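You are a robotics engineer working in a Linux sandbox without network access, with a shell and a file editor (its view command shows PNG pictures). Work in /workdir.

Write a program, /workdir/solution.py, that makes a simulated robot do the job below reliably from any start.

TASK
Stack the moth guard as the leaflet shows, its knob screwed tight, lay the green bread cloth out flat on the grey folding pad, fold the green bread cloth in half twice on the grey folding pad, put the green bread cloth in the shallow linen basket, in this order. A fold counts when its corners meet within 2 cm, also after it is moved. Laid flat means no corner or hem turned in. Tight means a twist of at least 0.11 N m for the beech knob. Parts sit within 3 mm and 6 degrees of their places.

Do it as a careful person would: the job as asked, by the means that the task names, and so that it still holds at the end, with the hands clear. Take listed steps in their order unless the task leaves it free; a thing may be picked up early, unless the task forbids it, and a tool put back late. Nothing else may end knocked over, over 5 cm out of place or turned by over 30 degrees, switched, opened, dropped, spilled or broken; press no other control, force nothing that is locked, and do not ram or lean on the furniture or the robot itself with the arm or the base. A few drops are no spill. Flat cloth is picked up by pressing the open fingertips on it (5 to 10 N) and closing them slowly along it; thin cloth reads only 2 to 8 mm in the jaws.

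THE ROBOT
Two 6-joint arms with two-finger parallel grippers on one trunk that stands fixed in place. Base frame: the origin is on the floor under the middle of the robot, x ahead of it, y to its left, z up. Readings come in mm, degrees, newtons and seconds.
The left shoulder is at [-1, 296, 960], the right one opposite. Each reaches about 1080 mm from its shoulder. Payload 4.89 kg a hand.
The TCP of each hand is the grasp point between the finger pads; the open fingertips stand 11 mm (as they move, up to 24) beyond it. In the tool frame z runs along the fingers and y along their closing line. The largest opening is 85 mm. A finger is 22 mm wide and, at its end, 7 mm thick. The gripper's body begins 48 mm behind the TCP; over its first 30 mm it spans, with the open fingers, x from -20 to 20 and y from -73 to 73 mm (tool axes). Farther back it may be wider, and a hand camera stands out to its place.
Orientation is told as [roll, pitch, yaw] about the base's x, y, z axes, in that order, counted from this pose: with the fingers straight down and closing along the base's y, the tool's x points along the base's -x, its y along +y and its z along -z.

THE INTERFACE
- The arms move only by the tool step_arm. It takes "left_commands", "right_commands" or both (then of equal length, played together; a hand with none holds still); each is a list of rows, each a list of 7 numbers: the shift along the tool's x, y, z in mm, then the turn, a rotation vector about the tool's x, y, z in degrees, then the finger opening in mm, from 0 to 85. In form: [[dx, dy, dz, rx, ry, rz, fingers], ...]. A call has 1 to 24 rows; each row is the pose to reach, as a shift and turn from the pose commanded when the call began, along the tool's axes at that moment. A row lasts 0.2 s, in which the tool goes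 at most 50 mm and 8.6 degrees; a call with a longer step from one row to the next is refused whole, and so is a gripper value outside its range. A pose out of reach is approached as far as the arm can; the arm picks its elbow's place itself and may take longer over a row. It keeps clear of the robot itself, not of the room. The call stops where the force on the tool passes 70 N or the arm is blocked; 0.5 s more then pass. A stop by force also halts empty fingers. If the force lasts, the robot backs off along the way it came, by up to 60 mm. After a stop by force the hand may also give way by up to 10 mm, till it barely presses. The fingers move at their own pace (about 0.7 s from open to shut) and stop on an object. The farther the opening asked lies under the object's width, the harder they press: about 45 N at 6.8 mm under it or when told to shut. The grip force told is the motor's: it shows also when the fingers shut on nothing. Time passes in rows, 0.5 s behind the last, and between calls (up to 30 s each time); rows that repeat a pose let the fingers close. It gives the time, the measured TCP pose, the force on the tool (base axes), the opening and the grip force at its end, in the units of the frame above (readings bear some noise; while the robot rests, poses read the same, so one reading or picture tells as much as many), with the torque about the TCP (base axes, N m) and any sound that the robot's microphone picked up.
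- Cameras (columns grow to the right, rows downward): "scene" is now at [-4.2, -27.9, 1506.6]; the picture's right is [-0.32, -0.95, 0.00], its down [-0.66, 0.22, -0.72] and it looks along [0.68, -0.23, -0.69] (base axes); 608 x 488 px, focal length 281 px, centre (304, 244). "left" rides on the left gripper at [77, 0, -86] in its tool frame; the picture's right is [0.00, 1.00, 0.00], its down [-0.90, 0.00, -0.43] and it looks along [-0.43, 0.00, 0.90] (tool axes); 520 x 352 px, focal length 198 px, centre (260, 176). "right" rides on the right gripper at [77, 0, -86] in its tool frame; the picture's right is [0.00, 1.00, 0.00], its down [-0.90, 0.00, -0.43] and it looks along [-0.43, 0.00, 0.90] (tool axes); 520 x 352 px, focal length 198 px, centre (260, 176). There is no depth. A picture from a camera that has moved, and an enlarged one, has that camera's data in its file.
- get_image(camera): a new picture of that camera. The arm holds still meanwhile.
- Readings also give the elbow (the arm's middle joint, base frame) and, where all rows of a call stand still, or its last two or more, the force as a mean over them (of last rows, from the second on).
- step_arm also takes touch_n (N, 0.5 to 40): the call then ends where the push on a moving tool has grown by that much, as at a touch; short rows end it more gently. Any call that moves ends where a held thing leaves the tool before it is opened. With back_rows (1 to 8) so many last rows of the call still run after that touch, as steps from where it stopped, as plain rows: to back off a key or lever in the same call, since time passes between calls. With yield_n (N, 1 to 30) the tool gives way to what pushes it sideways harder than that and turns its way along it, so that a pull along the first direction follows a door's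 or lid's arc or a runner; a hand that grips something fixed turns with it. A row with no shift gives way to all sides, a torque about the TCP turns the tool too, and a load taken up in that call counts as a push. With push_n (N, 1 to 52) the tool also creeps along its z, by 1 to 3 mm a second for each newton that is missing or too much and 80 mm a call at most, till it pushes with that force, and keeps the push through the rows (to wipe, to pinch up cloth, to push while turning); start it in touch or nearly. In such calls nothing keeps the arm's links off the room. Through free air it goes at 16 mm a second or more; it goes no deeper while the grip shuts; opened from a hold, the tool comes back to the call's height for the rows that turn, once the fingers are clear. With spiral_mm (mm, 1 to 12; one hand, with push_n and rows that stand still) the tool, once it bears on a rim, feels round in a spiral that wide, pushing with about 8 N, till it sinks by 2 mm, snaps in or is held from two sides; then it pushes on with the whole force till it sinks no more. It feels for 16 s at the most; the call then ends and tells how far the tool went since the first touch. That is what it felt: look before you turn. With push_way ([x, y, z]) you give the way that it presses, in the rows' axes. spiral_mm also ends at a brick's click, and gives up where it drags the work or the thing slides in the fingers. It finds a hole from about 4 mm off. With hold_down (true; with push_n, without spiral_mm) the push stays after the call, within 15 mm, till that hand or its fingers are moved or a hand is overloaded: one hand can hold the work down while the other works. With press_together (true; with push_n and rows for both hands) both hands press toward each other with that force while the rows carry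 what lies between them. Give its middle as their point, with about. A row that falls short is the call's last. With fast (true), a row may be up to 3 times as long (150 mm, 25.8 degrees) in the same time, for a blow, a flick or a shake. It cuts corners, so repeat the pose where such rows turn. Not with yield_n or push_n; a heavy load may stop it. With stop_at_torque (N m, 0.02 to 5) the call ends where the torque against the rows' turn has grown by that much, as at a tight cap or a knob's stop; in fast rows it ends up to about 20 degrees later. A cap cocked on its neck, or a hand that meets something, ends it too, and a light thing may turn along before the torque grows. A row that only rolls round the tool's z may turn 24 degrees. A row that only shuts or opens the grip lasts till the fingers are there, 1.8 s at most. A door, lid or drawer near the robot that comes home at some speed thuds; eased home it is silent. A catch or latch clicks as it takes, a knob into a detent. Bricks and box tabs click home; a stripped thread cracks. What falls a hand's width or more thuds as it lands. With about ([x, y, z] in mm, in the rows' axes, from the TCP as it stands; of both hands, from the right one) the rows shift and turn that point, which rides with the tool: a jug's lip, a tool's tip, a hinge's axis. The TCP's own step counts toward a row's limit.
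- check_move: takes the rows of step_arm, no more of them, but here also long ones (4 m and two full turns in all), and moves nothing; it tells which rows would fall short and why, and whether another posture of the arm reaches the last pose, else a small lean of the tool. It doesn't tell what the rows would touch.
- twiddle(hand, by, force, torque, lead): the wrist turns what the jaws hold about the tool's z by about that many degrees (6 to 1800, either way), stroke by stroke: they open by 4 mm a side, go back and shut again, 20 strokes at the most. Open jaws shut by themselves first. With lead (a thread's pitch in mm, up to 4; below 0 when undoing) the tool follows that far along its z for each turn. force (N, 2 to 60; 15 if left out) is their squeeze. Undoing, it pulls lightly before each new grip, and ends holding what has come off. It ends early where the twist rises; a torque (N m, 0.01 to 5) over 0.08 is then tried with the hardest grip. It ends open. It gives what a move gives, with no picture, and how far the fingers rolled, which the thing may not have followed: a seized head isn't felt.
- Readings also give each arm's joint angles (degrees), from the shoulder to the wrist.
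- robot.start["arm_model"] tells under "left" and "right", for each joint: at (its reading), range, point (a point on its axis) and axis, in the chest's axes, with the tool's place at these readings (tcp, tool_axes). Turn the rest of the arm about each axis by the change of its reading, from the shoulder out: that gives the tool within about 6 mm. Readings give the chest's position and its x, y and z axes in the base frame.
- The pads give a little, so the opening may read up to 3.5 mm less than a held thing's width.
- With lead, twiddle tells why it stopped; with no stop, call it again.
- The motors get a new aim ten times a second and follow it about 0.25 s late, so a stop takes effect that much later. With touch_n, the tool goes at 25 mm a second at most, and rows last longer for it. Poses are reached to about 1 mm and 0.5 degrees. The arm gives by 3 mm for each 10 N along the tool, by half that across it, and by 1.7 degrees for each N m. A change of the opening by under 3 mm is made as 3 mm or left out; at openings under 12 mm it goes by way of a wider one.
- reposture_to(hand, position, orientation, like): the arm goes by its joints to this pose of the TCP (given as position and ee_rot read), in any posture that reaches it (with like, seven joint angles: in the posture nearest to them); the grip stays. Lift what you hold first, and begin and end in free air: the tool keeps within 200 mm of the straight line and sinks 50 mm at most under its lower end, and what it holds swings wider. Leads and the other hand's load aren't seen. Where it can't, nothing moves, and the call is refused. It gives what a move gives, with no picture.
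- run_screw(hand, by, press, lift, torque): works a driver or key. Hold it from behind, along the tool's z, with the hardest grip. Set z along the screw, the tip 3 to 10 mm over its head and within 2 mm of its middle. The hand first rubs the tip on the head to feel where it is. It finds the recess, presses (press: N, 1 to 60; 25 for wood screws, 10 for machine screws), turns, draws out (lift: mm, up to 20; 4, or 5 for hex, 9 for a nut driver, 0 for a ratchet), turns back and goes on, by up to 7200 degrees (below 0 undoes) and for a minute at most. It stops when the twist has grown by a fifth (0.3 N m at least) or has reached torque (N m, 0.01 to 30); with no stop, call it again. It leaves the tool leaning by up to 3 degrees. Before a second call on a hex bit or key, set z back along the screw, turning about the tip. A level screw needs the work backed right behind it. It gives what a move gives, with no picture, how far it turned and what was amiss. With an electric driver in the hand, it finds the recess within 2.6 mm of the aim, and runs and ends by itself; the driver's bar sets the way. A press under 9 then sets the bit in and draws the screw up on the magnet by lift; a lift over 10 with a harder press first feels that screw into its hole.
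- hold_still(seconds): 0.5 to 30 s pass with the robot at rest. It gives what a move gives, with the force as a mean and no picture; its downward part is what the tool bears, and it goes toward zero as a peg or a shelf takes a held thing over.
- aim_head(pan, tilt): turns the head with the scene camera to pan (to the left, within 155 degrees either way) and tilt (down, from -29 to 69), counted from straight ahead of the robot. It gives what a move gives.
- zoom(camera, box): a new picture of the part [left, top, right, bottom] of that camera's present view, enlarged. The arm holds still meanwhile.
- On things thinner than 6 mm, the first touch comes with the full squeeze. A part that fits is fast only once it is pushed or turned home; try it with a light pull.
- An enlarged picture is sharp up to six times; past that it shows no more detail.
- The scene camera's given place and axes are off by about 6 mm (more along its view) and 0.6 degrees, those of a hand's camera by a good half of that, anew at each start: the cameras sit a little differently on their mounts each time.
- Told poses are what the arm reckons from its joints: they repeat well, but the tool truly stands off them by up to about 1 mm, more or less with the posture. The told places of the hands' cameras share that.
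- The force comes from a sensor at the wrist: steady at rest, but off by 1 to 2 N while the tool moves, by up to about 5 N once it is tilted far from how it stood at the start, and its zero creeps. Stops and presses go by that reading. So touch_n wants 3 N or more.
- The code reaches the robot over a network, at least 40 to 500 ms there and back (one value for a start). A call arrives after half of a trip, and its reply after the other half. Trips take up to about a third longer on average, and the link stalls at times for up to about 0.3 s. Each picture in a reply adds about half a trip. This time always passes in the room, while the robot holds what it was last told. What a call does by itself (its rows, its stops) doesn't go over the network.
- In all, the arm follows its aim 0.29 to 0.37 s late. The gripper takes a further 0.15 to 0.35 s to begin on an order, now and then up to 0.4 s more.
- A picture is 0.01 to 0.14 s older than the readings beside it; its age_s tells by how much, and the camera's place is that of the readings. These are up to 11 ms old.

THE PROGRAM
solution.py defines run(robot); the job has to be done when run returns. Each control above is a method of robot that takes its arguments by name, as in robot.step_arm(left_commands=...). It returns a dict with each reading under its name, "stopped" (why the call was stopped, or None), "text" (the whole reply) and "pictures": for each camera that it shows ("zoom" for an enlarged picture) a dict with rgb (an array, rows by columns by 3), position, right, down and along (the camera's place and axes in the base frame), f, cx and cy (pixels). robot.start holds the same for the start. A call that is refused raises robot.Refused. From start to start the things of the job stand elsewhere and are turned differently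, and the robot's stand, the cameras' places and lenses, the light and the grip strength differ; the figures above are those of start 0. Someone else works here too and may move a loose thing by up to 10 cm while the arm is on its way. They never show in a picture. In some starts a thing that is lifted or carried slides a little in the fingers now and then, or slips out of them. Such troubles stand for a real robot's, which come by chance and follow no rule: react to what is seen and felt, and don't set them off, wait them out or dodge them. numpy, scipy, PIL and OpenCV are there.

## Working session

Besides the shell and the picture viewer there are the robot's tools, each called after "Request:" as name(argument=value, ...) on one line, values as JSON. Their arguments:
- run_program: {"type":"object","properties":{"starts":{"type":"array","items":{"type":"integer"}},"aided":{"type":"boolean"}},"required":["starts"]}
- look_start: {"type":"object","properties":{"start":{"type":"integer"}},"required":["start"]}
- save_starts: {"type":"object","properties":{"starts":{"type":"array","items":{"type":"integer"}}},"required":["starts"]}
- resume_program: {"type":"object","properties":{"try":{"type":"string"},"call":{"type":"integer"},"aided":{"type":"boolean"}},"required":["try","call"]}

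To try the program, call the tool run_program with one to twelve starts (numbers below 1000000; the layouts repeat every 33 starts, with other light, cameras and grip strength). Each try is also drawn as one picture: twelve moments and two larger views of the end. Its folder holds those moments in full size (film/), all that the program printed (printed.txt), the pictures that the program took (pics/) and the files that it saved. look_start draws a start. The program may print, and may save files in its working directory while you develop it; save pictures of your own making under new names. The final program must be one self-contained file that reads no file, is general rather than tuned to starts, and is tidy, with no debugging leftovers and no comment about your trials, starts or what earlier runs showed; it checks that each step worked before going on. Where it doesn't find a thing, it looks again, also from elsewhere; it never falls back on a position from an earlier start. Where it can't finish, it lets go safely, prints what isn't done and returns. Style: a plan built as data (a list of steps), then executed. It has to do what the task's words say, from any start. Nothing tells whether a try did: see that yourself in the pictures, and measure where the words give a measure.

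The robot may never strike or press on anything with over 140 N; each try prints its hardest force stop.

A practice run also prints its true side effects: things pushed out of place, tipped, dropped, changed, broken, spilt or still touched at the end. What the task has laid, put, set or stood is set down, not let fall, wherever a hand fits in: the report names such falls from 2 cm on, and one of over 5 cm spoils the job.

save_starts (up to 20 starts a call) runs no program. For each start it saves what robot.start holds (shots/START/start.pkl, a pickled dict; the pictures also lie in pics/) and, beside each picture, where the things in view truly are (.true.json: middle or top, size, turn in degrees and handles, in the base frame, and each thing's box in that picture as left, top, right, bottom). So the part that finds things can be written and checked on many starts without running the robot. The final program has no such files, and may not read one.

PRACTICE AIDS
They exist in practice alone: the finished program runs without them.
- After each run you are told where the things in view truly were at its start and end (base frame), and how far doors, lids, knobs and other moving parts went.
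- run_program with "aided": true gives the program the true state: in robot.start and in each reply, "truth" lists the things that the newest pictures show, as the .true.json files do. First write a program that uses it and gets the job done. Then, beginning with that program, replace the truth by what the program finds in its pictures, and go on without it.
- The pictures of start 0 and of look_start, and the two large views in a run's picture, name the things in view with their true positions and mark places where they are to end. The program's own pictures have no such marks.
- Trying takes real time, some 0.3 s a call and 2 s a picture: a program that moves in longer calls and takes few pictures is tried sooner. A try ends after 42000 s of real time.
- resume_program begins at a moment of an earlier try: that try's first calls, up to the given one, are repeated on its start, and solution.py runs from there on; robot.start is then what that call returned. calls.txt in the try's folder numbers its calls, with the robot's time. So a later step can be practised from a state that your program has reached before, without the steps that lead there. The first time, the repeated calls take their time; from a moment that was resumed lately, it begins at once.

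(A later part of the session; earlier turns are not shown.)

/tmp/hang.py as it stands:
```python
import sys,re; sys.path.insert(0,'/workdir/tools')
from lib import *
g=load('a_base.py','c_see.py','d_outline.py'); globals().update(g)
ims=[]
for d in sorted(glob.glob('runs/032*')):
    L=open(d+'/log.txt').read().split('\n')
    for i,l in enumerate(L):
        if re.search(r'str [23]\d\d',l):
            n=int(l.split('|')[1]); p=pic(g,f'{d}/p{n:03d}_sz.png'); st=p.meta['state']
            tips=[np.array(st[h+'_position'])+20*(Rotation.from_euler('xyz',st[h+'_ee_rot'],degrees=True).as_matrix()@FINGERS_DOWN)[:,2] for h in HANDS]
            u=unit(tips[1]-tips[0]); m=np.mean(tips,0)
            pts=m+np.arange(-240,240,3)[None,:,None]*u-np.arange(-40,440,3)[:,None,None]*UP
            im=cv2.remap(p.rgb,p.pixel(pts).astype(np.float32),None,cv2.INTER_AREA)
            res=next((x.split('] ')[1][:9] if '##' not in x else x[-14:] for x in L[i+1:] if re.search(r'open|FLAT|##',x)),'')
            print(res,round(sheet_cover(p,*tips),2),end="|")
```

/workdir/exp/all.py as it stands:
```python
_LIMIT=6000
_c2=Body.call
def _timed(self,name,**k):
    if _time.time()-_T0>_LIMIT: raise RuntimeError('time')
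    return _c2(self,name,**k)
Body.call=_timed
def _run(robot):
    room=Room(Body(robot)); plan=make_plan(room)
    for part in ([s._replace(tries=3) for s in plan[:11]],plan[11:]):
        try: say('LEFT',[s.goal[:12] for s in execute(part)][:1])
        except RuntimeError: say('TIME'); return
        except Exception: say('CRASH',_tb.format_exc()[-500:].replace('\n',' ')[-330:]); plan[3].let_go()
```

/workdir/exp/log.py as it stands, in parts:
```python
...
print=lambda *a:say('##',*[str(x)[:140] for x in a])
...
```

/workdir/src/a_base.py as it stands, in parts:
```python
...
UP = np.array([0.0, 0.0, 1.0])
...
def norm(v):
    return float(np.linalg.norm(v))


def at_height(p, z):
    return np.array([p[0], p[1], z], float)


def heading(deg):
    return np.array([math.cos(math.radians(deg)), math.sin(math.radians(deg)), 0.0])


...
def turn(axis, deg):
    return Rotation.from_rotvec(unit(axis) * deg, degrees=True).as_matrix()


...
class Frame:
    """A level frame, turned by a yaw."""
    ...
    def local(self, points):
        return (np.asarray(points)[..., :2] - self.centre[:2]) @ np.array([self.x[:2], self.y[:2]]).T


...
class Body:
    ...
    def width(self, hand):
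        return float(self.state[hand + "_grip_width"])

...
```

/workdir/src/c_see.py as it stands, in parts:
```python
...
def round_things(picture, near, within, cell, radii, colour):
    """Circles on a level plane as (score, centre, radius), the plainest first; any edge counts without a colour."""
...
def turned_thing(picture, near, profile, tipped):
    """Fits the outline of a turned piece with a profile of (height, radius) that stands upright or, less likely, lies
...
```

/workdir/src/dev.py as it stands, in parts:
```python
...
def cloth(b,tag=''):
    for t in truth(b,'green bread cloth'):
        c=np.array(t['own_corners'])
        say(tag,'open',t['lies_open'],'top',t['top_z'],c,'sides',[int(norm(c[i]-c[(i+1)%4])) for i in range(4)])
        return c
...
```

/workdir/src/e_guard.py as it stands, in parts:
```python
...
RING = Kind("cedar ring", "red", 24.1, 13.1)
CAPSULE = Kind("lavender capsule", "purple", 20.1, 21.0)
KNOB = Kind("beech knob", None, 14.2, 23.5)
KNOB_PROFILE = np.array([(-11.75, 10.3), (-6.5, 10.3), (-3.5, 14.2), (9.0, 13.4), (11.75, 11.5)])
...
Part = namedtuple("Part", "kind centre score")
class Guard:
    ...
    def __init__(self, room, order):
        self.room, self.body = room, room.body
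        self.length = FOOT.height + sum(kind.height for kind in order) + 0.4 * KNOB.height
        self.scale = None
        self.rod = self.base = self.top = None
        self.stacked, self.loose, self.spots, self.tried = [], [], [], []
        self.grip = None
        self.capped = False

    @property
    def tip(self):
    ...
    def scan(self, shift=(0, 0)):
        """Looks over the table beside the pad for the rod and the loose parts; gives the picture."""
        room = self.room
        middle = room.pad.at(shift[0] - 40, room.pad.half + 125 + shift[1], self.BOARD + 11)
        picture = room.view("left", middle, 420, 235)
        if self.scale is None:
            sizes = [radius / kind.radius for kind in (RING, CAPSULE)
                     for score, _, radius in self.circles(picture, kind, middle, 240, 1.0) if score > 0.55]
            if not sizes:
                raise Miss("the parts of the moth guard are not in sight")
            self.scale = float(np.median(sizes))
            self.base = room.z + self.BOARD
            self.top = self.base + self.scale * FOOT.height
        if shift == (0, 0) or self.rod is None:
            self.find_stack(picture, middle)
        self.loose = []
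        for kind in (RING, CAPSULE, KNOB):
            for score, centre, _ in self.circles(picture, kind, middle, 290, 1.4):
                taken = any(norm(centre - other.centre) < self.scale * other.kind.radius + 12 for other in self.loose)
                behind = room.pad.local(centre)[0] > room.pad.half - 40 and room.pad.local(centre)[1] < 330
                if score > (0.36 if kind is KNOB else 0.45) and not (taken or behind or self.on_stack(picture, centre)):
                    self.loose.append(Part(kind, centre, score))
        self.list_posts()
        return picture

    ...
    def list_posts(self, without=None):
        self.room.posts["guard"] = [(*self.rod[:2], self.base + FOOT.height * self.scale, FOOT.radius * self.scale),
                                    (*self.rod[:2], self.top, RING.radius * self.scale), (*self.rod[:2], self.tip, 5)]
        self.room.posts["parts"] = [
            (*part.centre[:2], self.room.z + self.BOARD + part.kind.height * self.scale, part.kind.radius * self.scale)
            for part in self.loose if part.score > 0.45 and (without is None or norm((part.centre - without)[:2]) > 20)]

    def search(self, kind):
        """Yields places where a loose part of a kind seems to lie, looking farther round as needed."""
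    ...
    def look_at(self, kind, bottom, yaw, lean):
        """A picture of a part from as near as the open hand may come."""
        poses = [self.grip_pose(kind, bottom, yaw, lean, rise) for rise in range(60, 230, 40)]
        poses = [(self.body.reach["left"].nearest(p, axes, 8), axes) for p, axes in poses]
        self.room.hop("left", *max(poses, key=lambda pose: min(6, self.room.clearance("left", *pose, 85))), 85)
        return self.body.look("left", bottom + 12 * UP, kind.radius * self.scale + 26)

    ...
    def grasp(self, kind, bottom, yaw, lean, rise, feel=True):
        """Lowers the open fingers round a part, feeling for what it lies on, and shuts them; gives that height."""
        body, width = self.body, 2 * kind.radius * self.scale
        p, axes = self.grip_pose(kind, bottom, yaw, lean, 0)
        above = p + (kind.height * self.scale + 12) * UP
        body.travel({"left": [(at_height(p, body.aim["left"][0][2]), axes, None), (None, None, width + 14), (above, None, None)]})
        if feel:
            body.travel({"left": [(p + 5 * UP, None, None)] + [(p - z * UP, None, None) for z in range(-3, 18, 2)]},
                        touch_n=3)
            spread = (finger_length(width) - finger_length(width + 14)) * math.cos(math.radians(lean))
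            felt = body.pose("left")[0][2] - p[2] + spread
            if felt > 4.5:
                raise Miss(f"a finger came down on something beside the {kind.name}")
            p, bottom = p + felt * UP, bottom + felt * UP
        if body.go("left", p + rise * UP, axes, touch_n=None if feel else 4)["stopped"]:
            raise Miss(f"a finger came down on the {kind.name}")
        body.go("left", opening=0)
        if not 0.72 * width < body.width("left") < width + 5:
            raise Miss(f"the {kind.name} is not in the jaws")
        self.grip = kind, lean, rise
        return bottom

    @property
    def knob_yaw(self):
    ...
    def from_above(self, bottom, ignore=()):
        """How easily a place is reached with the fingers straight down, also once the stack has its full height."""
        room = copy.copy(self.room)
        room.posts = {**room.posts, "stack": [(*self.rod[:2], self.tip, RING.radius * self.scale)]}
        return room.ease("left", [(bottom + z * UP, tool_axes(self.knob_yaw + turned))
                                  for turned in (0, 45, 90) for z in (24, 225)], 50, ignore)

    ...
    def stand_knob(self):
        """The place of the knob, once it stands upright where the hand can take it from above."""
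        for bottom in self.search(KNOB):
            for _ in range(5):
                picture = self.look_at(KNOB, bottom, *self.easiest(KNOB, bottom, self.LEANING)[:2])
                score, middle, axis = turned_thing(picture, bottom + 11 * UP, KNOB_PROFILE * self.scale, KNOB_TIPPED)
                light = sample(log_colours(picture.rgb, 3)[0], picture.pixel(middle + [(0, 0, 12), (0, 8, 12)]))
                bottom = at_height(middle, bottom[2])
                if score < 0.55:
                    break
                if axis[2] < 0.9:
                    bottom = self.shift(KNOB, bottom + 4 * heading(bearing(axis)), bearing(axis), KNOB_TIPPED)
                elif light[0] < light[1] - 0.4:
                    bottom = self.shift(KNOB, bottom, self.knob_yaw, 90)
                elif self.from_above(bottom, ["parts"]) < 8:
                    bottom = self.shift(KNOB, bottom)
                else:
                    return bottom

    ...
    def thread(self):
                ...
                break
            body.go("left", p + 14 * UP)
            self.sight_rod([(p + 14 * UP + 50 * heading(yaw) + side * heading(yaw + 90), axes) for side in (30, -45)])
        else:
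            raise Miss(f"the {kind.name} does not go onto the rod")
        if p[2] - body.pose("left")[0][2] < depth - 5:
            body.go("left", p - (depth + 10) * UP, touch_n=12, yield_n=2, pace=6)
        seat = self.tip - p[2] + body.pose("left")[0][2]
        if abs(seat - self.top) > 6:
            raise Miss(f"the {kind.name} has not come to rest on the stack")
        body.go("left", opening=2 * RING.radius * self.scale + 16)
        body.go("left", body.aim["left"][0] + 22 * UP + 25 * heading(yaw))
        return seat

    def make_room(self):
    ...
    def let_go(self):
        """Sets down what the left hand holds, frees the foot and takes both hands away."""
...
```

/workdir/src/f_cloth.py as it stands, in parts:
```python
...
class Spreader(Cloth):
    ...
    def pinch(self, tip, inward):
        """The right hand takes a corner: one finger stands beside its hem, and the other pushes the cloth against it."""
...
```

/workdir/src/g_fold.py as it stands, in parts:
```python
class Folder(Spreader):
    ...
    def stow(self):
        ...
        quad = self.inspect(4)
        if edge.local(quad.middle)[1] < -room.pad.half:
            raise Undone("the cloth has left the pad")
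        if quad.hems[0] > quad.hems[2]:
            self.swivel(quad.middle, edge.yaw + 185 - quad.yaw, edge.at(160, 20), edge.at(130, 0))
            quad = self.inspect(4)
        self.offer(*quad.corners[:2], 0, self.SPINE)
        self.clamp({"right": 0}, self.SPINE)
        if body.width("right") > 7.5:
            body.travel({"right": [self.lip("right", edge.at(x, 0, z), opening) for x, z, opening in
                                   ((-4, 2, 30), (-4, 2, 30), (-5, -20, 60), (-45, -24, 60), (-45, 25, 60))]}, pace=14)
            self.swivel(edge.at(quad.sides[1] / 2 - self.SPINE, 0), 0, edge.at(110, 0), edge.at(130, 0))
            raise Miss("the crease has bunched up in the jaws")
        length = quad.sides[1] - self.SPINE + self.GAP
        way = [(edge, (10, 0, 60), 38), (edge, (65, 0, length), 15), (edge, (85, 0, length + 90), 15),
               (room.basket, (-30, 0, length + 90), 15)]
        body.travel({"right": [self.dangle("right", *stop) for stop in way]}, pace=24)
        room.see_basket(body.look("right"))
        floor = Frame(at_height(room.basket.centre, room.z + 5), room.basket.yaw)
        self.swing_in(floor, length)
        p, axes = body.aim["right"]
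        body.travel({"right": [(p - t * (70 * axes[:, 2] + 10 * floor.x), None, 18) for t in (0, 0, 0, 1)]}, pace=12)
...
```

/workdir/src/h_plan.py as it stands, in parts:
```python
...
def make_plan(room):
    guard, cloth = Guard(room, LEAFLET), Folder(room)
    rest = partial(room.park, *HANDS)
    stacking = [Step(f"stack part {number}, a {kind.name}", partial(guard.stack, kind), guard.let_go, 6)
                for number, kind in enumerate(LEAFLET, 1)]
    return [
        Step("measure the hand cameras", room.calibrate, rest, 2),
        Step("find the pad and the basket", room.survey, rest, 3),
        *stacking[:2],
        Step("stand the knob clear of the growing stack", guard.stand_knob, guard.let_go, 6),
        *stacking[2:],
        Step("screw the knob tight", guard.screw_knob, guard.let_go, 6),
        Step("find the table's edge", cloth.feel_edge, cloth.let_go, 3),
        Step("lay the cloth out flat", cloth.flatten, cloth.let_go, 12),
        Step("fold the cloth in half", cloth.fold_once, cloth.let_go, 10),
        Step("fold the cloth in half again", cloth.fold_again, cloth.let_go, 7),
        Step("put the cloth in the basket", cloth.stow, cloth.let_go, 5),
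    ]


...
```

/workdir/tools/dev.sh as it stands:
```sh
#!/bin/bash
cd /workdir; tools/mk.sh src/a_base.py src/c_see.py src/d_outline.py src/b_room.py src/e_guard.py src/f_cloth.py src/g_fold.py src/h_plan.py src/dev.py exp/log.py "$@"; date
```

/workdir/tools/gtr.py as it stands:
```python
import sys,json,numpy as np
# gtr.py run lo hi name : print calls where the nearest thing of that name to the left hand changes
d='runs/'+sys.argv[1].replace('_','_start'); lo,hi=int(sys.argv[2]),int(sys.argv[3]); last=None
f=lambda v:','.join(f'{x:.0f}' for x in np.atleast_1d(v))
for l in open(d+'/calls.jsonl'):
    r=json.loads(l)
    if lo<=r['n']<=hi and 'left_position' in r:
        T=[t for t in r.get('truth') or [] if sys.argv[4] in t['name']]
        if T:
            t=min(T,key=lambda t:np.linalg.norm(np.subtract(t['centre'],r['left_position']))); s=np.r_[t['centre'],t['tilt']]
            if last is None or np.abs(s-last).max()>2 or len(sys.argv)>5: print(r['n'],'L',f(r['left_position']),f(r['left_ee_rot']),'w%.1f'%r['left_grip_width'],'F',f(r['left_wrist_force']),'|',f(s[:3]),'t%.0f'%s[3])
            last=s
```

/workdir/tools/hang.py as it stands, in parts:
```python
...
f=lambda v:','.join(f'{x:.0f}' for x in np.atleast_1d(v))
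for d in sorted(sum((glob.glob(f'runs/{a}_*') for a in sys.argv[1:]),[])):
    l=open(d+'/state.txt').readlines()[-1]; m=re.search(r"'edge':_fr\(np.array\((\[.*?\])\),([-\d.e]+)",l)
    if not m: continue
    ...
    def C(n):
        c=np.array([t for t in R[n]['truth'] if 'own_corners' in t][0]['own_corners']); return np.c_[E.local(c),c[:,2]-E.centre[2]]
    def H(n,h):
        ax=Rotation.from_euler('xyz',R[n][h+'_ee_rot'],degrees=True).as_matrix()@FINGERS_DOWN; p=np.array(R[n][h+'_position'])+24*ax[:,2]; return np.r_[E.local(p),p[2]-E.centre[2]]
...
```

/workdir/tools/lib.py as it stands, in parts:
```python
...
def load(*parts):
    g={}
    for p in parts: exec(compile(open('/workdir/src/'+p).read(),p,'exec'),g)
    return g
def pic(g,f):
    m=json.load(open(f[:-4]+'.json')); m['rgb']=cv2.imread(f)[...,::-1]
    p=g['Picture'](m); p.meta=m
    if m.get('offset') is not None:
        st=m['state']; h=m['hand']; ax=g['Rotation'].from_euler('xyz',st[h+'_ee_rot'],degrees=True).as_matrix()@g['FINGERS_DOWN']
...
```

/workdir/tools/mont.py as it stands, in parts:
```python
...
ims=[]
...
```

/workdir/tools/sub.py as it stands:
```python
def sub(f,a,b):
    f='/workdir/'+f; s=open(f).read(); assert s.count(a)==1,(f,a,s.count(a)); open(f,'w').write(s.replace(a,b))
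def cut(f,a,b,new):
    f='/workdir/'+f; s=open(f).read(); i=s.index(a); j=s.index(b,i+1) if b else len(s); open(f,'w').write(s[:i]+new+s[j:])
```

```bash
cd /workdir && for n in 304 323 378 395 413; do python3 tools/gtr.py 041_695 $((n-1)) $((n-1)) ring all; done; rm -f view/a.png; python3 tools/mont.py 4 300 runs/041_start695/p{304,323,343,378,395,413,111,121}_*.png; grep -n "def round_things" -A48 src/c_see.py; grep -n "def turned_thing" -A42 src/c_see.py
```

```text
130:def round_things(picture, near, within, cell, radii, colour):
131-    """Circles on a level plane as (score, centre, radius), the plainest first; any edge counts without a colour."""
132-    plan = Plan(picture, near, within + radii[1] + 4 * cell, cell)
133-    if colour:
134-        dx, dy = slopes(tint(plan.rgb, colour), 1.3)
135-        field, order = -(dx + 1j * dy) / (np.hypot(dx, dy) + 0.1), 1
136-    else:
137-        field, order = edge_field(plan), 2
138-    sizes, scores = np.arange(radii[0], radii[1] + 0.01, 0.7 * cell), []
139-    for radius in sizes / cell:
140-        span = np.arange(-int(radius) - 2, int(radius) + 3)
141-        offset = span + 1j * span[:, None]
142-        rim = np.maximum(0, 1 - np.abs(np.abs(offset) - radius))
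143-        scores.append(agreement(plan, field, rim / rim.sum() * np.exp(1j * order * np.angle(offset))))
144-    best, which = np.max(scores, 0), np.argmax(scores, 0)
145-    peaks = (best == ndimage.maximum_filter(best, int(2.4 * radii[0] / cell) | 1)) & (best > 0.2)
146-    found = []
147-    for row, column in np.argwhere(peaks & (np.linalg.norm(plan.xy - near[:2], axis=-1) < within)):
148-        fine = [(a - c) / (2 * (a - 2 * b + c) - 1e-9)
149-                for a, b, c in (best[row - 1:row + 2, column], best[row, column - 1:column + 2])]
150-        found.append((float(best[row, column]), plan.point(row + fine[0], column + fine[1]), sizes[which[row, column]]))
151-    return sorted(found, key=lambda circle: -circle[0])
152-
153-
154-def turned_thing(picture, near, profile, tipped):
155-    """Fits the outline of a turned piece with a profile of (height, radius) that stands upright or, less likely, lies
156-    tipped by an angle; gives the score, its middle and its axis."""
157-    plan, sight = Plan(picture, near, 42, 0.5), (near - picture.position) / (near - picture.position)[2]
158-    field, fits = edge_field(plan), []
159-    for lie in [np.eye(3)] + [turn(heading(way), tipped) for way in range(0, 360, 8)]:
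160-        axis, spokes = lie @ UP, np.array([lie @ heading(way) for way in range(0, 360, 12)])
161-        rims = np.array([height * axis + radius * spokes for height, radius in profile])
162-        rims = np.rint((rims - rims[..., 2:] * sight)[..., :2] / plan.cell).astype(np.int32) + 48
163-        shape = np.zeros((97, 97), np.uint8)
164-        for pair in zip(rims, rims[1:]):
165-            cv2.fillConvexPoly(shape, cv2.convexHull(np.vstack(pair)), 1)
166-        if axis @ sight > 0.6:
167-            cv2.fillConvexPoly(shape, cv2.convexHull(rims[-1]), 2)
168-        dx, dy = slopes(shape, 1.0)
169-        score = agreement(plan, field, (dx + 1j * dy) ** 2 / (dx ** 2 + dy ** 2).sum()) + 0.2 * axis[2]
170-        fits.append((float(score.max()), plan.point(*np.unravel_index(np.argmax(score), score.shape)), axis))
171-    return max(fits, key=lambda fit: fit[0])
172-
173-
174-def camera_offset(views):
175-    """How far a hand's camera sits off its told place, in tool axes, from the edges of the dark finger pads."""
176-    edges = []
177-    for picture, (p, axes), width in views:
178-        light, tip = log_colours(picture.rgb)[0], finger_length(width)
154:def turned_thing(picture, near, profile, tipped):
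155-    """Fits the outline of a turned piece with a profile of (height, radius) that stands upright or, less likely, lies
156-    tipped by an angle; gives the score, its middle and its axis."""
157-    plan, sight = Plan(picture, near, 42, 0.5), (near - picture.position) / (near - picture.position)[2]
158-    field, fits = edge_field(plan), []
159-    for lie in [np.eye(3)] + [turn(heading(way), tipped) for way in range(0, 360, 8)]:
160-        axis, spokes = lie @ UP, np.array([lie @ heading(way) for way in range(0, 360, 12)])
161-        rims = np.array([height * axis + radius * spokes for height, radius in profile])
162-        rims = np.rint((rims - rims[..., 2:] * sight)[..., :2] / plan.cell).astype(np.int32) + 48
163-        shape = np.zeros((97, 97), np.uint8)
164-        for pair in zip(rims, rims[1:]):
165-            cv2.fillConvexPoly(shape, cv2.convexHull(np.vstack(pair)), 1)
166-        if axis @ sight > 0.6:
167-            cv2.fillConvexPoly(shape, cv2.convexHull(rims[-1]), 2)
168-        dx, dy = slopes(shape, 1.0)
169-        score = agreement(plan, field, (dx + 1j * dy) ** 2 / (dx ** 2 + dy ** 2).sum()) + 0.2 * axis[2]
170-        fits.append((float(score.max()), plan.point(*np.unravel_index(np.argmax(score), score.shape)), axis))
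171-    return max(fits, key=lambda fit: fit[0])
172-
173-
174-def camera_offset(views):
175-    """How far a hand's camera sits off its told place, in tool axes, from the edges of the dark finger pads."""
176-    edges = []
177-    for picture, (p, axes), width in views:
178-        light, tip = log_colours(picture.rgb)[0], finger_length(width)
179-        marks = []
180-        for side in (1, -1):
181-            y = side * width / 2
182-            marks += [((x, y, tip), (0, -side, 0)) for x in np.linspace(-10, 10, 12)]
183-            marks += [((-11, y, tip - back), (0, -side, 0)) for back in np.linspace(2, 22, 12)]
184-            marks += [((11, y + side * out, tip), (0, 0, 1.3)) for out in np.linspace(0.5, 5, 10)]
185-        points, outward = np.array(marks).transpose(1, 0, 2)
186-        edges.append((picture, light, axes, p + points @ axes.T, outward @ axes.T))
187-    best = np.zeros(3)
188-    for span, count in ((14.0, 29), (1.5, 16)):
189-        steps = np.linspace(-span, span, count)
190-        offsets = best + np.stack(np.meshgrid(steps, steps, steps), -1).reshape(-1, 3)
191-        score = 0
192-        for picture, light, axes, points, outward in edges:
193-            moved = points - (offsets @ axes.T)[:, None]
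194-            outside, inside = (np.exp(sample(light, picture.pixel(moved + s * outward))) for s in (0.5, -0.5))
195-            score = score + np.tanh((outside - inside) / 70).reshape(len(offsets), 2, -1).mean(2)
196-        best = offsets[np.argmax(score.min(1) + score.mean(1))]
```

View /workdir/view/a.png

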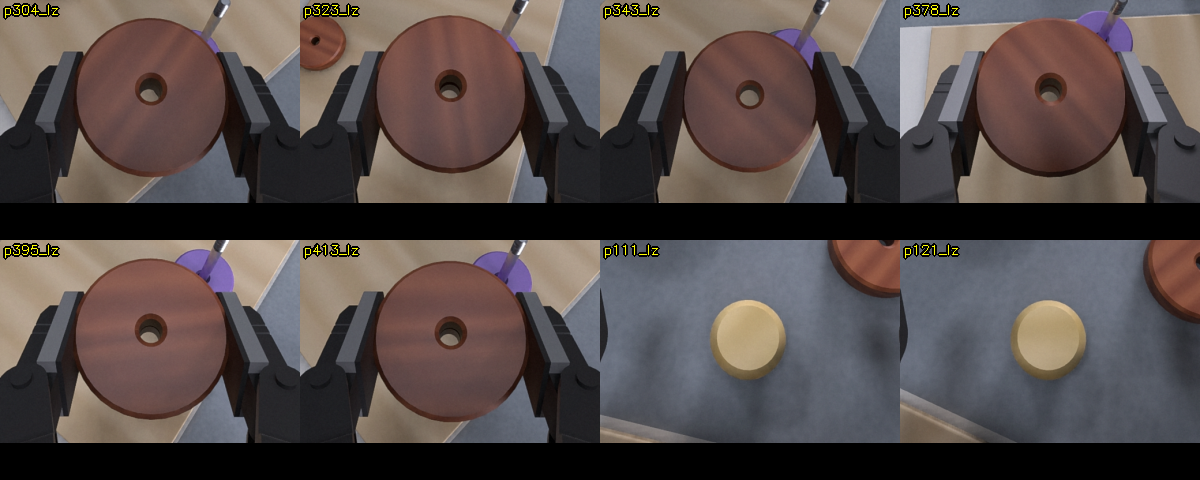

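```bash
cd /workdir && grep -h "\.offset" runs/041_*/log.txt | cut -c16- | tr '\n' ';'; echo; python3 tools/gtr.py 041_695 336 345 ring all;  python3 tools/gtr.py 041_695 390 396 ring all; cat > /tmp/r.py <<'E'
import sys,re; sys.path.insert(0,'tools')
from lib import *
g=load('a_base.py','c_see.py','d_outline.py','b_room.py','e_guard.py'); globals().update(g)
for d in sorted(glob.glob('runs/04[01]_*')):
  o=[]
  for l in open(d+'/log.txt'):
    if '.rod' in l:
        n=int(l.split('|')[1])+1; f=f'{d}/p{n:03d}_lz.png'
        if not os.path.exists(f): continue
        p=pic(g,f); t=min([t for t in p.meta['truth'] if t['name'] in (RING.name,CAPSULE.name)],key=lambda t:norm(t['centre']-p.position)); k=RING if 'ring' in t['name'] else CAPSULE
        c=round_things(p,at_height(t['centre'],t['foot_top_z'][1]-1.5),14,.4,[k.radius*.85,k.radius*1.3],k.colour)[0]
        o.append(c[2]/k.radius)
  print(d[-3:],re.findall(r'\.top.* (\S+)',open(d+'/log.txt').read())[-1],np.round(o,2))
E
python3 /tmp/r.py
```

```text
offset [1.6,-0.7,1.1] [2,-1.7,2.7];offset [-0.8,-3.5,6.1] [-2.8,-0.7,4.1];offset [-3.6,-0.1,0.5] [-0.6,-2.1,-3.1];offset [-2.2,0.3,3.5] [1,0.9,1.1];offset [-2.6,-0.5,4.3] [-4,-0.3,0.7];offset [-0.6,-2.9,-2.5] [-0.4,0.9,1.9];offset [2.6,-0.5,3.9] [1.2,3.5,-3.3];offset [0,-1.5,3.7] [-1,-2.5,0.1];offset [-4.4,0.7,8.1] [1.2,-1.9,1.5];offset [2,-0.5,2.3] [8.6,0.7,-3.7];offset [-2.8,3.5,-2.3] [-0.2,0.9,-3.1];offset [-0.2,-1.1,-2.5] [1.2,-1.1,-0.7];
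336 L 734,35,772 -0,50,-145 w65.2 F -0,2,2 | 740,38,759 t0
337 L 735,34,776 0,50,-145 w65.2 F 0,2,0 | 740,38,759 t0
338 L 735,34,776 0,50,-145 w49.6 F 0,3,3 | 740,38,759 t0
339 L 723,-180,936 -0,50,-155 w49.6 F 0,3,1 | 728,-178,919 t0
341 L 690,-111,936 0,50,-155 w49.6 F 0,3,1 | 696,-108,918 t0
344 L 752,-124,929 0,50,-155 w49.6 F 0,2,1 | 758,-122,912 t0
345 L 752,-124,829 0,50,-155 w49.6 F 0,2,2 | 758,-122,812 t0
390 L 735,36,776 0,50,-145 w50.0 F -0,3,-0 | 739,39,773 t0
391 L 726,-184,935 -0,50,-150 w50.0 F 0,3,1 | 731,-181,934 t0
393 L 688,-117,935 -0,50,-150 w50.0 F 1,3,1 | 693,-115,933 t0
396 L 734,34,798 0,50,-149 w50.0 F 0,2,0 | 738,37,797 t0
660 1.01 [0.99 1.   0.99 0.99 1.   1.   0.99 0.99 1.  ]
662 1.09 [1.05 1.05 1.05 1.05 1.05 1.05 1.05]
664 1.10 [1.07 1.07 1.07 1.07 1.07 1.07 1.07]
665 1.11 [1.09 1.1  1.09 1.09 1.1  1.09 1.1  1.09]
671 1.11 [1.01 1.02 1.02 1.07 1.09 1.08 1.09 1.07 1.09 0.95 0.95 0.97 1.08]
672 0.99 [0.95 0.98 0.97 0.96 0.95 0.96 0.95]
673 1.15 [1.11 1.11 1.11 1.11 1.11 1.13 1.11 1.12]
677 1.08 [1.05 1.06 1.05 1.06 1.05 1.06 1.05]
684 1.09 [1.06 1.06 1.06 1.07 1.06 1.06 1.06]
685 1.00 [0.97 0.98 0.97 0.96 0.97 0.96 0.97]
690 1.13 [1.08 1.09 1.09 1.1  1.08 1.1  1.09]
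691 1.13 [1.09 1.1  1.09 1.1  1.09 1.1  1.11]
693 1.01 [0.99 1.   1.   0.99 0.99 0.99 1.   0.99]
695 1.06 [1.06 1.06 1.06 1.06 1.06 1.06 1.07 1.06 1.06 1.06]
697 1.11 [1.07 1.07 1.07 1.09 1.07 1.07 1.07]
700 1.05 [1.   1.02 1.01 1.01 1.02 1.01 1.01 1.02 1.  ]
702 1.04 [1.   1.02 1.01 1.   1.   1.   1.  ]
705 1.00 [0.97 0.96 0.95 0.96 0.95 0.98 0.97]
706 1.13 [1.11 1.11 1.11 1.1  1.11 1.11 1.11]
710 1.08 [1.05 1.06 1.05 1.05 1.05 1.05 1.05]
713 1.11 [1.06 1.06 1.07 1.06 1.07 1.06 1.06 1.06 1.06]
717 1.09 [1.06 1.06 1.06 1.06 1.06 1.05 1.06 1.06]
718 1.00 [0.97 0.98 0.97 0.98 0.98 0.98 0.97]
723 1.13 [1.08 1.09 1.09 1.08 1.09 1.08 1.09 1.08]
```

```bash
cd /workdir && python3 - <<'E'
import json,numpy as np
last=None
for l in open('runs/041_start695/calls.jsonl'):
    r=json.loads(l)
    if r['n'] in (26,44,47,56,72,89,279,283,285,293,295,299,312,315,329,333,367,384,402) and r.get('truth'):
        print(r['n'],[ [round(v) for v in t['centre']] for t in r['truth'] if 'ring' in t['name']])
E
grep "\.scan" runs/041_start695/log.txt | cut -c7-110 | sed -n '1,4p;9,15p'
```

```text
26 [[661, 95, 756], [687, -37, 759], [740, 38, 759], [640, -157, 759]]
44 [[661, 95, 756], [610, -259, 750], [740, 38, 759], [640, -157, 759]]
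47 [[661, 95, 756], [610, -259, 750], [740, 38, 759], [640, -157, 759]]
56 [[661, 95, 756], [610, -259, 750], [740, 38, 759], [670, -210, 750]]
72 [[661, 95, 756], [610, -259, 750], [740, 38, 759], [758, -121, 775]]
89 [[661, 95, 756], [610, -259, 750], [740, 38, 759], [758, -121, 775]]
279 [[661, 95, 756], [610, -259, 750], [740, 38, 759], [758, -121, 775]]
283 [[661, 95, 756], [610, -259, 750], [740, 38, 759], [758, -121, 775]]
285 [[661, 95, 756], [610, -259, 750], [740, 38, 759], [758, -121, 775]]
293 [[610, -261, 765], [611, -260, 750], [740, 38, 759], [758, -121, 775]]
295 [[610, -261, 765], [611, -260, 750], [740, 38, 759], [758, -121, 775]]
299 [[610, -260, 765], [611, -260, 750], [740, 38, 759], [758, -121, 775]]
312 [[612, -258, 765], [612, -259, 750], [740, 38, 759], [758, -121, 775]]
315 [[612, -258, 765], [612, -259, 750], [740, 38, 759], [758, -121, 775]]
329 [[613, -256, 765], [613, -256, 750], [740, 38, 759], [758, -121, 775]]
333 [[613, -256, 765], [613, -256, 750], [740, 38, 759], [758, -121, 775]]
367 [[613, -256, 765], [613, -256, 750], [758, -122, 812], [758, -121, 775]]
384 [[740, 39, 773], [740, 39, 759], [758, -122, 812], [758, -121, 775]]
402 [[739, 37, 773], [739, 37, 759], [758, -122, 812], [758, -121, 775]]
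24|34s] .scan [[0,0]] [757.6,-120.3] r0.78 r0.76 r0.69 r0.69 s0.80 s0.80 s0.79 k0.70 k0.50 k0.46 k0.42 k
45|80s] .scan [[0,0]] [757,-120.1] r0.78 r0.77 r0.75 r0.70 s0.80 s0.80 s0.79 k0.72 k0.50 k0.48 k0.42 k0.
71|132s] .scan [[0,0]] [758,-121.1] r0.79 r0.77 r0.70 s0.80 s0.80 s0.79 k0.67 k0.52 k0.50 k0.41 k0.38
88|160s] .scan [[0,0]] [758.2,-121.1] r0.79 r0.78 r0.70 s0.80 s0.80 k0.68 k0.54 k0.51 k0.41 k0.40
278|618s] .scan [[0,0]] [758.2,-121.1] r0.78 r0.77 r0.70 s0.80 s0.80 k0.88 k0.53 k0.51 k0.39 k0.39 k0.38
283|630s] .scan [[0,0]] [758.2,-121.1] r0.76 r0.71 s0.80 s0.79 k0.90 k0.40 k0.38
312|696s] .scan [[0,0]] [757.6,-120.9] r0.71 r0.70 s0.80 s0.80 k0.90 k0.53 k0.51 k0.41 k0.40 k0.37 k0.36
332|740s] .scan [[0,0]] [758.2,-120.9] r0.72 r0.70 s0.80 s0.80 k0.89 k0.52 k0.48 k0.41 k0.39 k0.37 k0.37
349|768s] .scan [[0,0]] [757.8,-121.1] r0.70 s0.80 s0.80 k0.89 k0.53 k0.48 k0.39 k0.38 k0.38
366|796s] .scan [[0,0]] [758.4,-121.1] r0.69 s0.80 k0.87 k0.52 k0.52 k0.40 k0.40 k0.37
384|838s] .scan [[0,0]] [758,-121.7] r0.69 s0.80 k0.87 k0.53 k0.52 k0.42 k0.42 k0.40 k0.37
```

```bash
cd /workdir && python3 tools/gtr.py 041_695 130 262 knob | cut -c1-75 | awk '{print $1,$4,$(NF-1),$NF}' | tr '\n' ';'; echo; python3 tools/gtr.py 041_700 58 102 knob | awk '{print $1,$3,$4,$5,$(NF-1),$NF}' | tr '\n' ';'; grep -B3 "did not reach" runs/041_start702/log.txt | cut -c1-220
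```

```text
130 0,-42,14 675,-210,758 t72;138 -0,42,74 670,-213,780 t1;139 -0,42,74 670,-213,756 t1;154 -0,15,102 615,-204,775 t0;155 -0,15,102 616,-204,756 t0;164 -36,-1,21 619,-206,954 t56;165 0,-27,-78 618,-209,778 t72;166 0,-27,-78 618,-209,758 t72;176 -36,0,12 617,-209,954 t53;177 0,-42,-78 617,-209,778 t0;178 0,-42,-78 617,-209,756 t0;187 -0,-0,90 614,-209,756 t0;188 0,0,102 615,-200,776 t0;189 0,-0,102 615,-200,756 t0;198 -36,1,20 617,-205,954 t45;199 0,-42,-78 618,-209,780 t72;200 0,-42,-78 618,-209,758 t72;201 0,-42,-78 622,-209,758 t68;218 0,42,-138 618,-203,777 t4;219 0,42,-138 618,-203,757 t4;220 0,42,-138 619,-202,756 t0;228 23,-6,-155 615,-207,951 t43;229 0,-42,-108 614,-211,778 t72;230 0,-42,-108 614,-211,758 t72;231 0,-42,-108 607,-209,758 t72;239 0,42,-138 618,-202,778 t4;240 0,42,-138 618,-203,757 t4;241 0,42,-138 618,-202,756 t0;249 0,-42,-108 615,-210,778 t72;250 0,-42,-108 615,-209,758 t72;259 -0,42,-139 620,-202,778 t1;260 -0,42,-139 620,-202,756 t1;
58 930,-22,825 -0,50,-160 w85.0 932,-16,755 t0;65 900,29,958 0,45,-166 w0.0 1014,-36,749 t63;66 900,29,958 0,45,-166 w16.0 978,-55,748 t90;77 824,161,794 0,45,-168 w32.4 830,162,780 t92;78 824,161,771 0,45,-168 w32.4 830,162,757 t92;88 828,168,958 -27,4,13 w29.6 830,161,945 t62;89 835,170,790 0,42,71 w29.6 832,161,778 t18;90 835,170,769 0,42,71 w29.2 832,161,757 t18;91 834,170,769 0,42,71 w45.6 833,165,755 t0;101 640,204,763 -0,-0,125 w0.0 844,162,755 t0;[ 225|89|187s] .grasp 9.00 -1.60
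[ 239|92|196s] shift ring 0.56
[ 242|93|200s] SHORT left hand out of reach, approa row 19 (row 19: the arm would meet the other arm; short by 4.0 mm and 6.0 degrees)
[ 242|93|200s] ## Could not stack part 3, a cedar ring: a hand did not reach its place.
```

```bash
cd /workdir; cat > /tmp/k.py <<'E'
import sys,re; sys.path.insert(0,'tools')
from lib import *
g=load('a_base.py','c_see.py','d_outline.py','b_room.py','e_guard.py')
src=open('src/c_see.py').read(); i=src.index('def turned_thing'); j=src.index('def camera_offset'); exec(src[i:j].replace('return max(fits, key=lambda fit: fit[0])','return fits').replace('range(0, 360, 8)]','range(0, 360*bool(tipped), 8)]'),g); globals().update(g)
from multiprocessing import Pool
def one(a):
    d,n=a; p=pic(g,f'{d}/p{n:03d}_lz.png'); s=[x for x in open(d+'/state.txt') if int(x.split(' ')[0])<=n][-1]
    sc=float(re.search(r"'scale':([\d.]+)",s)[1]); z=float(re.search(r"'z':([\d.]+)",s)[1])+20
    ray=p.axes.T@np.r_[(p.size/2-p.centre)/p.f,1]; near=p.position+ray*(z-p.position[2])/ray[2]
    t=[t for t in p.meta['truth'] if 'knob' in t['name'] and norm((t['centre']-near)[:2])<25]
    F=turned_thing(p,near,KNOB_PROFILE*sc,72)
    U=[turned_thing(p,near,KNOB_PROFILE*sc*k,0)[0][0] for k in np.arange(.85,1.1,.03)]
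    return (round(t[0]['tilt']) if t else -1, d[-3:],n,F[0][0],max(f[0] for f in F[1:]),max(U),.85+.03*np.argmax(U))
A=[(d,int(l.split('|')[1])) for d in sorted(glob.glob('runs/03[6-9]_*')+glob.glob('runs/04[01]_*')) for l in open(d+'/log.txt') if 'knobfit' in l]
R=sorted(Pool(8).map(one,A))
for nm,c in (('none',lambda t:t<0),('up',lambda t:0<=t<20),('tip',lambda t:t>=20)): print(nm,' '.join(sorted(set('%.0f/%.0f/%.0f'%(100*r[3],100*r[4],100*r[5]) for r in R if c(r[0])))))
print(np.unique([round(r[6],2) for r in R if 0<=r[0]<20],return_counts=True))
E
python3 /tmp/k.py
```

```text
none 41/35/43 42/37/42 42/39/44 42/49/43 43/38/44 43/39/47 45/40/48 45/49/45 46/41/56 46/42/56 48/47/54
up 65/46/75 67/53/80 67/58/80 67/59/80 67/61/83 68/44/74 69/52/79 69/61/82 70/50/80 70/59/80 71/53/75 71/58/84 73/52/80 73/62/84 74/66/86 76/56/77 76/61/82 76/62/85 76/62/87 76/64/88 76/65/83 76/67/89 77/54/82 77/58/85 77/65/92 77/66/92 77/70/93 78/61/84 78/66/91 78/67/85 79/54/84 79/66/89 79/67/89 79/73/98 80/68/89 81/68/91 82/68/91 82/70/94 83/53/85 83/55/83 83/64/92 83/67/90 84/53/84 84/53/85 84/54/86 84/69/94 85/57/85 85/57/86 85/62/91 86/74/93 87/69/90 87/69/93 88/70/90 88/70/94 88/73/95 88/74/93 89/71/94 90/68/90 91/71/98 92/58/92 92/69/96 92/70/99 92/75/100 93/71/97 93/71/98 95/70/99 97/58/97 97/79/98 98/79/99
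tip 51/62/52 53/59/56 56/60/59 58/67/58 61/93/67 65/57/65 66/90/68 70/92/74 72/91/76 74/92/74
(array([1.  , 1.03, 1.06, 1.09]), array([ 3, 25, 33, 10]))
```

```bash
cd /workdir && python3 - <<'E'
import sys; sys.path.insert(0,'tools')
from sub import *
S='src/c_see.py'; G='src/e_guard.py'
sub(S,'''    for lie in [np.eye(3)] + [turn(heading(way), tipped) for way in range(0, 360, 8)]:
        axis, spokes = lie @ UP, np.array([lie @ heading(way) for way in range(0, 360, 12)])
        rims = np.array([height * axis + radius * spokes for height, radius in profile])
''','''    upright = [(np.eye(3), size) for size in np.arange(0.97, 1.16, 0.03)]
    for lie, size in upright + [(turn(heading(way), tipped), 1.03) for way in range(0, 360, 8)]:
        axis, spokes = lie @ UP, np.array([lie @ heading(way) for way in range(0, 360, 12)])
        rims = size * np.array([height * axis + radius * spokes for height, radius in profile])
''')
sub(S,'+ 0.2 * axis[2]','+ 0.1 * axis[2]')
sub(G,'if score < 0.55:\n                    break','if score < 0.51:\n                    break')
sub(G,'''            for _ in range(5):
                picture = self.look_at(KNOB''','''            for leeway in (8, 0, 0, 0, 0):
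                picture = self.look_at(KNOB''')
sub(G,'self.from_above(bottom, ["parts"]) < 8','self.from_above(bottom, ["parts"]) < leeway')
sub(G,'''        self.stacked, self.loose, self.spots, self.tried = [], [], [], []
''','''        self.stacked, self.loose, self.parked, self.spots, self.tried = [], [], [], [], []
''')
sub(G,'''            for part in self.loose if part.score > 0.45 and (without is None or norm((part.centre - without)[:2]) > 20)]''',
'''            for part in self.loose + self.parked
            if part.score > 0.45 and (without is None or norm((part.centre - without)[:2]) > 20)]''')
sub(G,'''        self.grip = kind, lean, rise
        return bottom
''','''        self.grip = kind, lean, rise
        self.parked = [part for part in self.parked if norm(part.centre - bottom) > 25]
        return bottom
''')
sub(G,'''        self.grip = None
        return spot
''','''        self.grip = None
        self.parked.append(Part(kind, spot, 1))
        return spot
''')
sub(G,'''        self.loose = []
        self.list_posts()
        self.let_go()''','''        self.loose = self.parked = []
        self.list_posts()
        self.let_go()''')
sub(G,'''        if abs(seat - self.top) > 6:
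''','''        if not -6 < seat - self.top < 8:
''')
sub(G,'''        return seat
''','''        return np.clip(seat, self.top - 3, self.top + 3)
''')
E
python3 - <<'E'
s=open('/tmp/k.py').read()
s=s.replace("; exec(src[i:j]","; (lambda *a:0)(src[i:j]")
i=s.index('    F=turned_thing'); j=s.index('A=[(d,')
s=s[:i]+"    return (round(t[0]['tilt']) if t else -1,)+tuple('%.0f%s'%(100*F[0],'ut'[int(F[2][2]<.9)]) for F in (turned_thing(p,p.position+ray*(z-dz-p.position[2])/ray[2],KNOB_PROFILE*sc,72) for dz in (0,9)))\n"+s[j:s.index('for nm,c')]+"\nfor nm,c in (('none',lambda t:t<0),('up',lambda t:0<=t<20),('tip',lambda t:t>=20)): print(nm,' '.join(sorted(set(r[1]+r[2] for r in R if c(r[0])))))"
open('/tmp/k2.py','w').write(s)
E
python3 /tmp/k2.py; grep -h "\.top" runs/041_start{697,706,723,717}/log.txt | awk '{printf "%s ", $(NF-1)} $(NF-2)==7{print $NF}'; grep -h "\.knob" runs/041_start{697,706,723,717}/log.txt
```

```text
none 32u32u 32u33t 33u36t 34u35t 36t37t 37t37u 39u40t 39u43t 40t43t 42u45t 45t46t
up 64u65u 65u65u 65u66u 67u69u 69u69u 70u68u 70u69u 70u70u 72u74u 73u73u 73u74u 73u75u 74u73u 74u74u 74u75u 74u76u 75u73u 75u74u 75u75u 75u76u 76u76u 76u77u 77u78u 78u77u 79u78u 79u79u 79u80u 80u79u 80u81u 81u80u 81u81u 81u82u 81u84u 82u82u 82u84u 83u82u 83u84u 83u85u 84u83u 84u84u 84u85u 85u86u 86u85u 87u85u 87u86u 88u86u 88u87u 88u88u 89u87u 89u88u 89u89u 90u88u
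tip 52t58t 53t65t 55u56t 56t62t 61t52t 80t86t 81t87t 81t88t 84t89t 86t89t
30.49 54.90 68.73 92.20 105.83 129.60 142.93 1.11
32.26 56.76 71.24 95.76 110.34 134.36 148.44 1.13
31.12 54.83 69.42 93.33 107.12 131.33 145.42 1.13
32.33 54.52 68.90 91.32 105.70 128.12 141.80 1.09
[1174|221|491s] .knob -11.00 [0,0,79]
[1220|240|530s] .knob -12.00 [0,0,81]
[1322|280|629s] .knob -12.00 [0,0,81]
[1122|241|502s] .knob -11.00 [0,0,77]
```

```bash
cd /workdir && python3 - <<'E'
import sys; sys.path.insert(0,'tools')
from sub import *
cut('src/g_fold.py','        if body.width("right") > 7.5:','        length = quad.sides[1] - self.SPINE','')
sub('src/h_plan.py','cloth.flatten, cloth.let_go, 12','cloth.flatten, cloth.let_go, 20')
s=open('/workdir/tools/hang.py').read()
i=s.index("    hem=''")
s=s[:i]+'''    hem=0
    for l in open(d+'/log.txt'):
        if 'hem True' in l: hem=1
        if ' str ' in l and float(l.split(' str ')[1].split()[0])>420: n0=int(l.split('|')[1])
        if ' cover ' in l:
            n=int(l.split('|')[1])
            if not hem:
                c=C(n0); low=np.argsort(c[:,2])[:2]; a=C(n0+2); low=low[np.argsort(-(c[low]@heading(215)))]; P=Frame(np.zeros(3),215); e=C(n); tip=H(n-1,'right')
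                OUT.append(('x' if float(l.split()[-1])<=.3 else 'o')+f" w{R[n-3]['right_grip_width']:.1f} k{(n-n0-10)//4} D{f(P.local(a[low[1]]-a[low[0]]))} g{f(np.linalg.norm(e[low]-tip,axis=1))}")
            hem=0
print('; '.join(sorted(OUT)))
'''
open('/workdir/tools/pinch.py','w').write('OUT=[]\n'+s)
E
python3 tools/pinch.py 040 041
```

```text
o w1.5 k0 D-46,14 g11,422; o w1.5 k0 D-57,9 g19,465; o w1.5 k2 D32,-2 g13,450; o w1.6 k0 D-5,16 g38,451; o w1.7 k0 D-32,-13 g35,374; o w1.9 k0 D-23,-36 g396,46; o w1.9 k0 D80,57 g413,39; o w12.5 k0 D62,30 g386,16; o w2.0 k0 D-125,-70 g25,428; o w2.0 k0 D-50,43 g12,452; o w2.0 k0 D42,-0 g56,384; o w2.1 k0 D-16,42 g10,419; o w2.1 k0 D-55,29 g12,449; o w2.1 k0 D-93,-65 g64,432; o w2.3 k0 D-18,-37 g8,411; o w2.3 k0 D-54,16 g29,386; o w2.3 k0 D-7,-39 g11,425; o w2.3 k0 D-72,14 g14,384; o w2.3 k0 D-8,15 g15,400; o w2.3 k0 D17,46 g471,16; o w2.3 k0 D20,51 g386,19; o w2.4 k0 D-147,-3 g14,480; o w2.4 k0 D-22,57 g15,423; o w2.4 k0 D-23,52 g10,455; o w2.4 k0 D-25,29 g33,413; o w2.4 k0 D-32,-10 g426,49; o w2.4 k0 D-40,10 g403,49; o w2.4 k0 D-43,-39 g16,456; o w2.4 k0 D-7,24 g9,450; o w2.4 k0 D26,20 g368,12; o w2.4 k0 D33,-5 g1,457; o w2.4 k0 D43,54 g424,22; o w2.5 k0 D-11,37 g38,437; o w2.5 k0 D-15,2 g3,426; o w2.5 k0 D-21,60 g18,421; o w2.5 k0 D-25,31 g21,421; o w2.5 k0 D-5,5 g15,406; o w2.5 k0 D21,53 g464,16; o w2.5 k0 D32,36 g17,428; o w2.7 k0 D-31,-23 g17,435; o w2.7 k0 D-51,-33 g17,416; o w2.7 k0 D-85,-21 g21,411; o w2.8 k0 D-19,47 g13,426; o w2.8 k0 D-36,3 g12,450; o w2.8 k0 D-36,36 g316,33; o w2.8 k0 D-39,28 g11,457; o w2.8 k0 D10,-25 g28,429; o w2.8 k0 D27,32 g433,15; o w2.8 k0 D3,-15 g423,33; o w2.8 k0 D7,-2 g19,439; o w2.9 k0 D-35,7 g18,417; o w2.9 k0 D-71,33 g22,439; o w2.9 k0 D4,9 g420,21; o w2.9 k0 D5,-3 g37,428; o w2.9 k0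 D55,8 g395,10; o w2.9 k0 D61,58 g447,16; o w3.2 k0 D-34,-28 g9,434; o w3.2 k0 D-63,-15 g17,434; o w3.2 k0 D73,31 g422,11; o w3.8 k0 D1,44 g361,19; o w6.0 k0 D19,7 g12,456; o w8.4 k0 D-3,19 g446,42; x w2.0 k-3 D-41,4 g325,320; x w2.0 k0 D-12,-6 g20,32; x w2.0 k0 D-136,11 g194,351; x w2.4 k0 D-21,54 g48,24; x w2.4 k0 D-40,13 g195,334; x w2.4 k0 D-41,30 g219,39; x w2.4 k0 D38,27 g40,28; x w2.4 k0 D6,58 g279,20; x w2.7 k0 D9,37 g44,17; x w2.8 k0 D-0,6 g79,45; x w2.8 k0 D-101,-100 g234,329; x w2.9 k0 D20,-4 g80,70; x w3.0 k0 D22,-42 g13,47; x w3.1 k0 D-40,40 g19,43; x w3.2 k0 D-12,-23 g20,35; x w3.2 k0 D-17,-6 g33,36; x w3.2 k0 D-49,0 g93,86; x w3.3 k0 D-4,10 g62,37; x w3.5 k0 D-10,52 g21,31; x w3.5 k0 D-17,11 g37,28; x w3.5 k0 D-21,10 g13,20; x w4.0 k2 D-19,49 g13,49; x w4.4 k2 D-26,25 g20,8; x w5.9 k0 D17,25 g123,82; x w7.2 k0 D23,2 g12,13
```

```bash
cd /workdir; tools/dev.sh exp/all.py && python3 -c "
import ast,builtins,sys
s=open('solution.py').read(); t=ast.parse(s)
defs={n.id for n in ast.walk(t) if isinstance(n,ast.Name) and not isinstance(n.ctx,ast.Load)}|{n.name for n in ast.walk(t) if isinstance(n,(ast.FunctionDef,ast.ClassDef,ast.ExceptHandler))}|{n.arg for n in ast.walk(t) if isinstance(n,ast.arg)}|{(n.asname or n.name) for n in ast.walk(t) if isinstance(n,ast.alias)}|set(dir(builtins))
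print({n.id for n in ast.walk(t) if isinstance(n,ast.Name)}-defs)"
```

```text
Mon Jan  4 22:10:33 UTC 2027
set()
```

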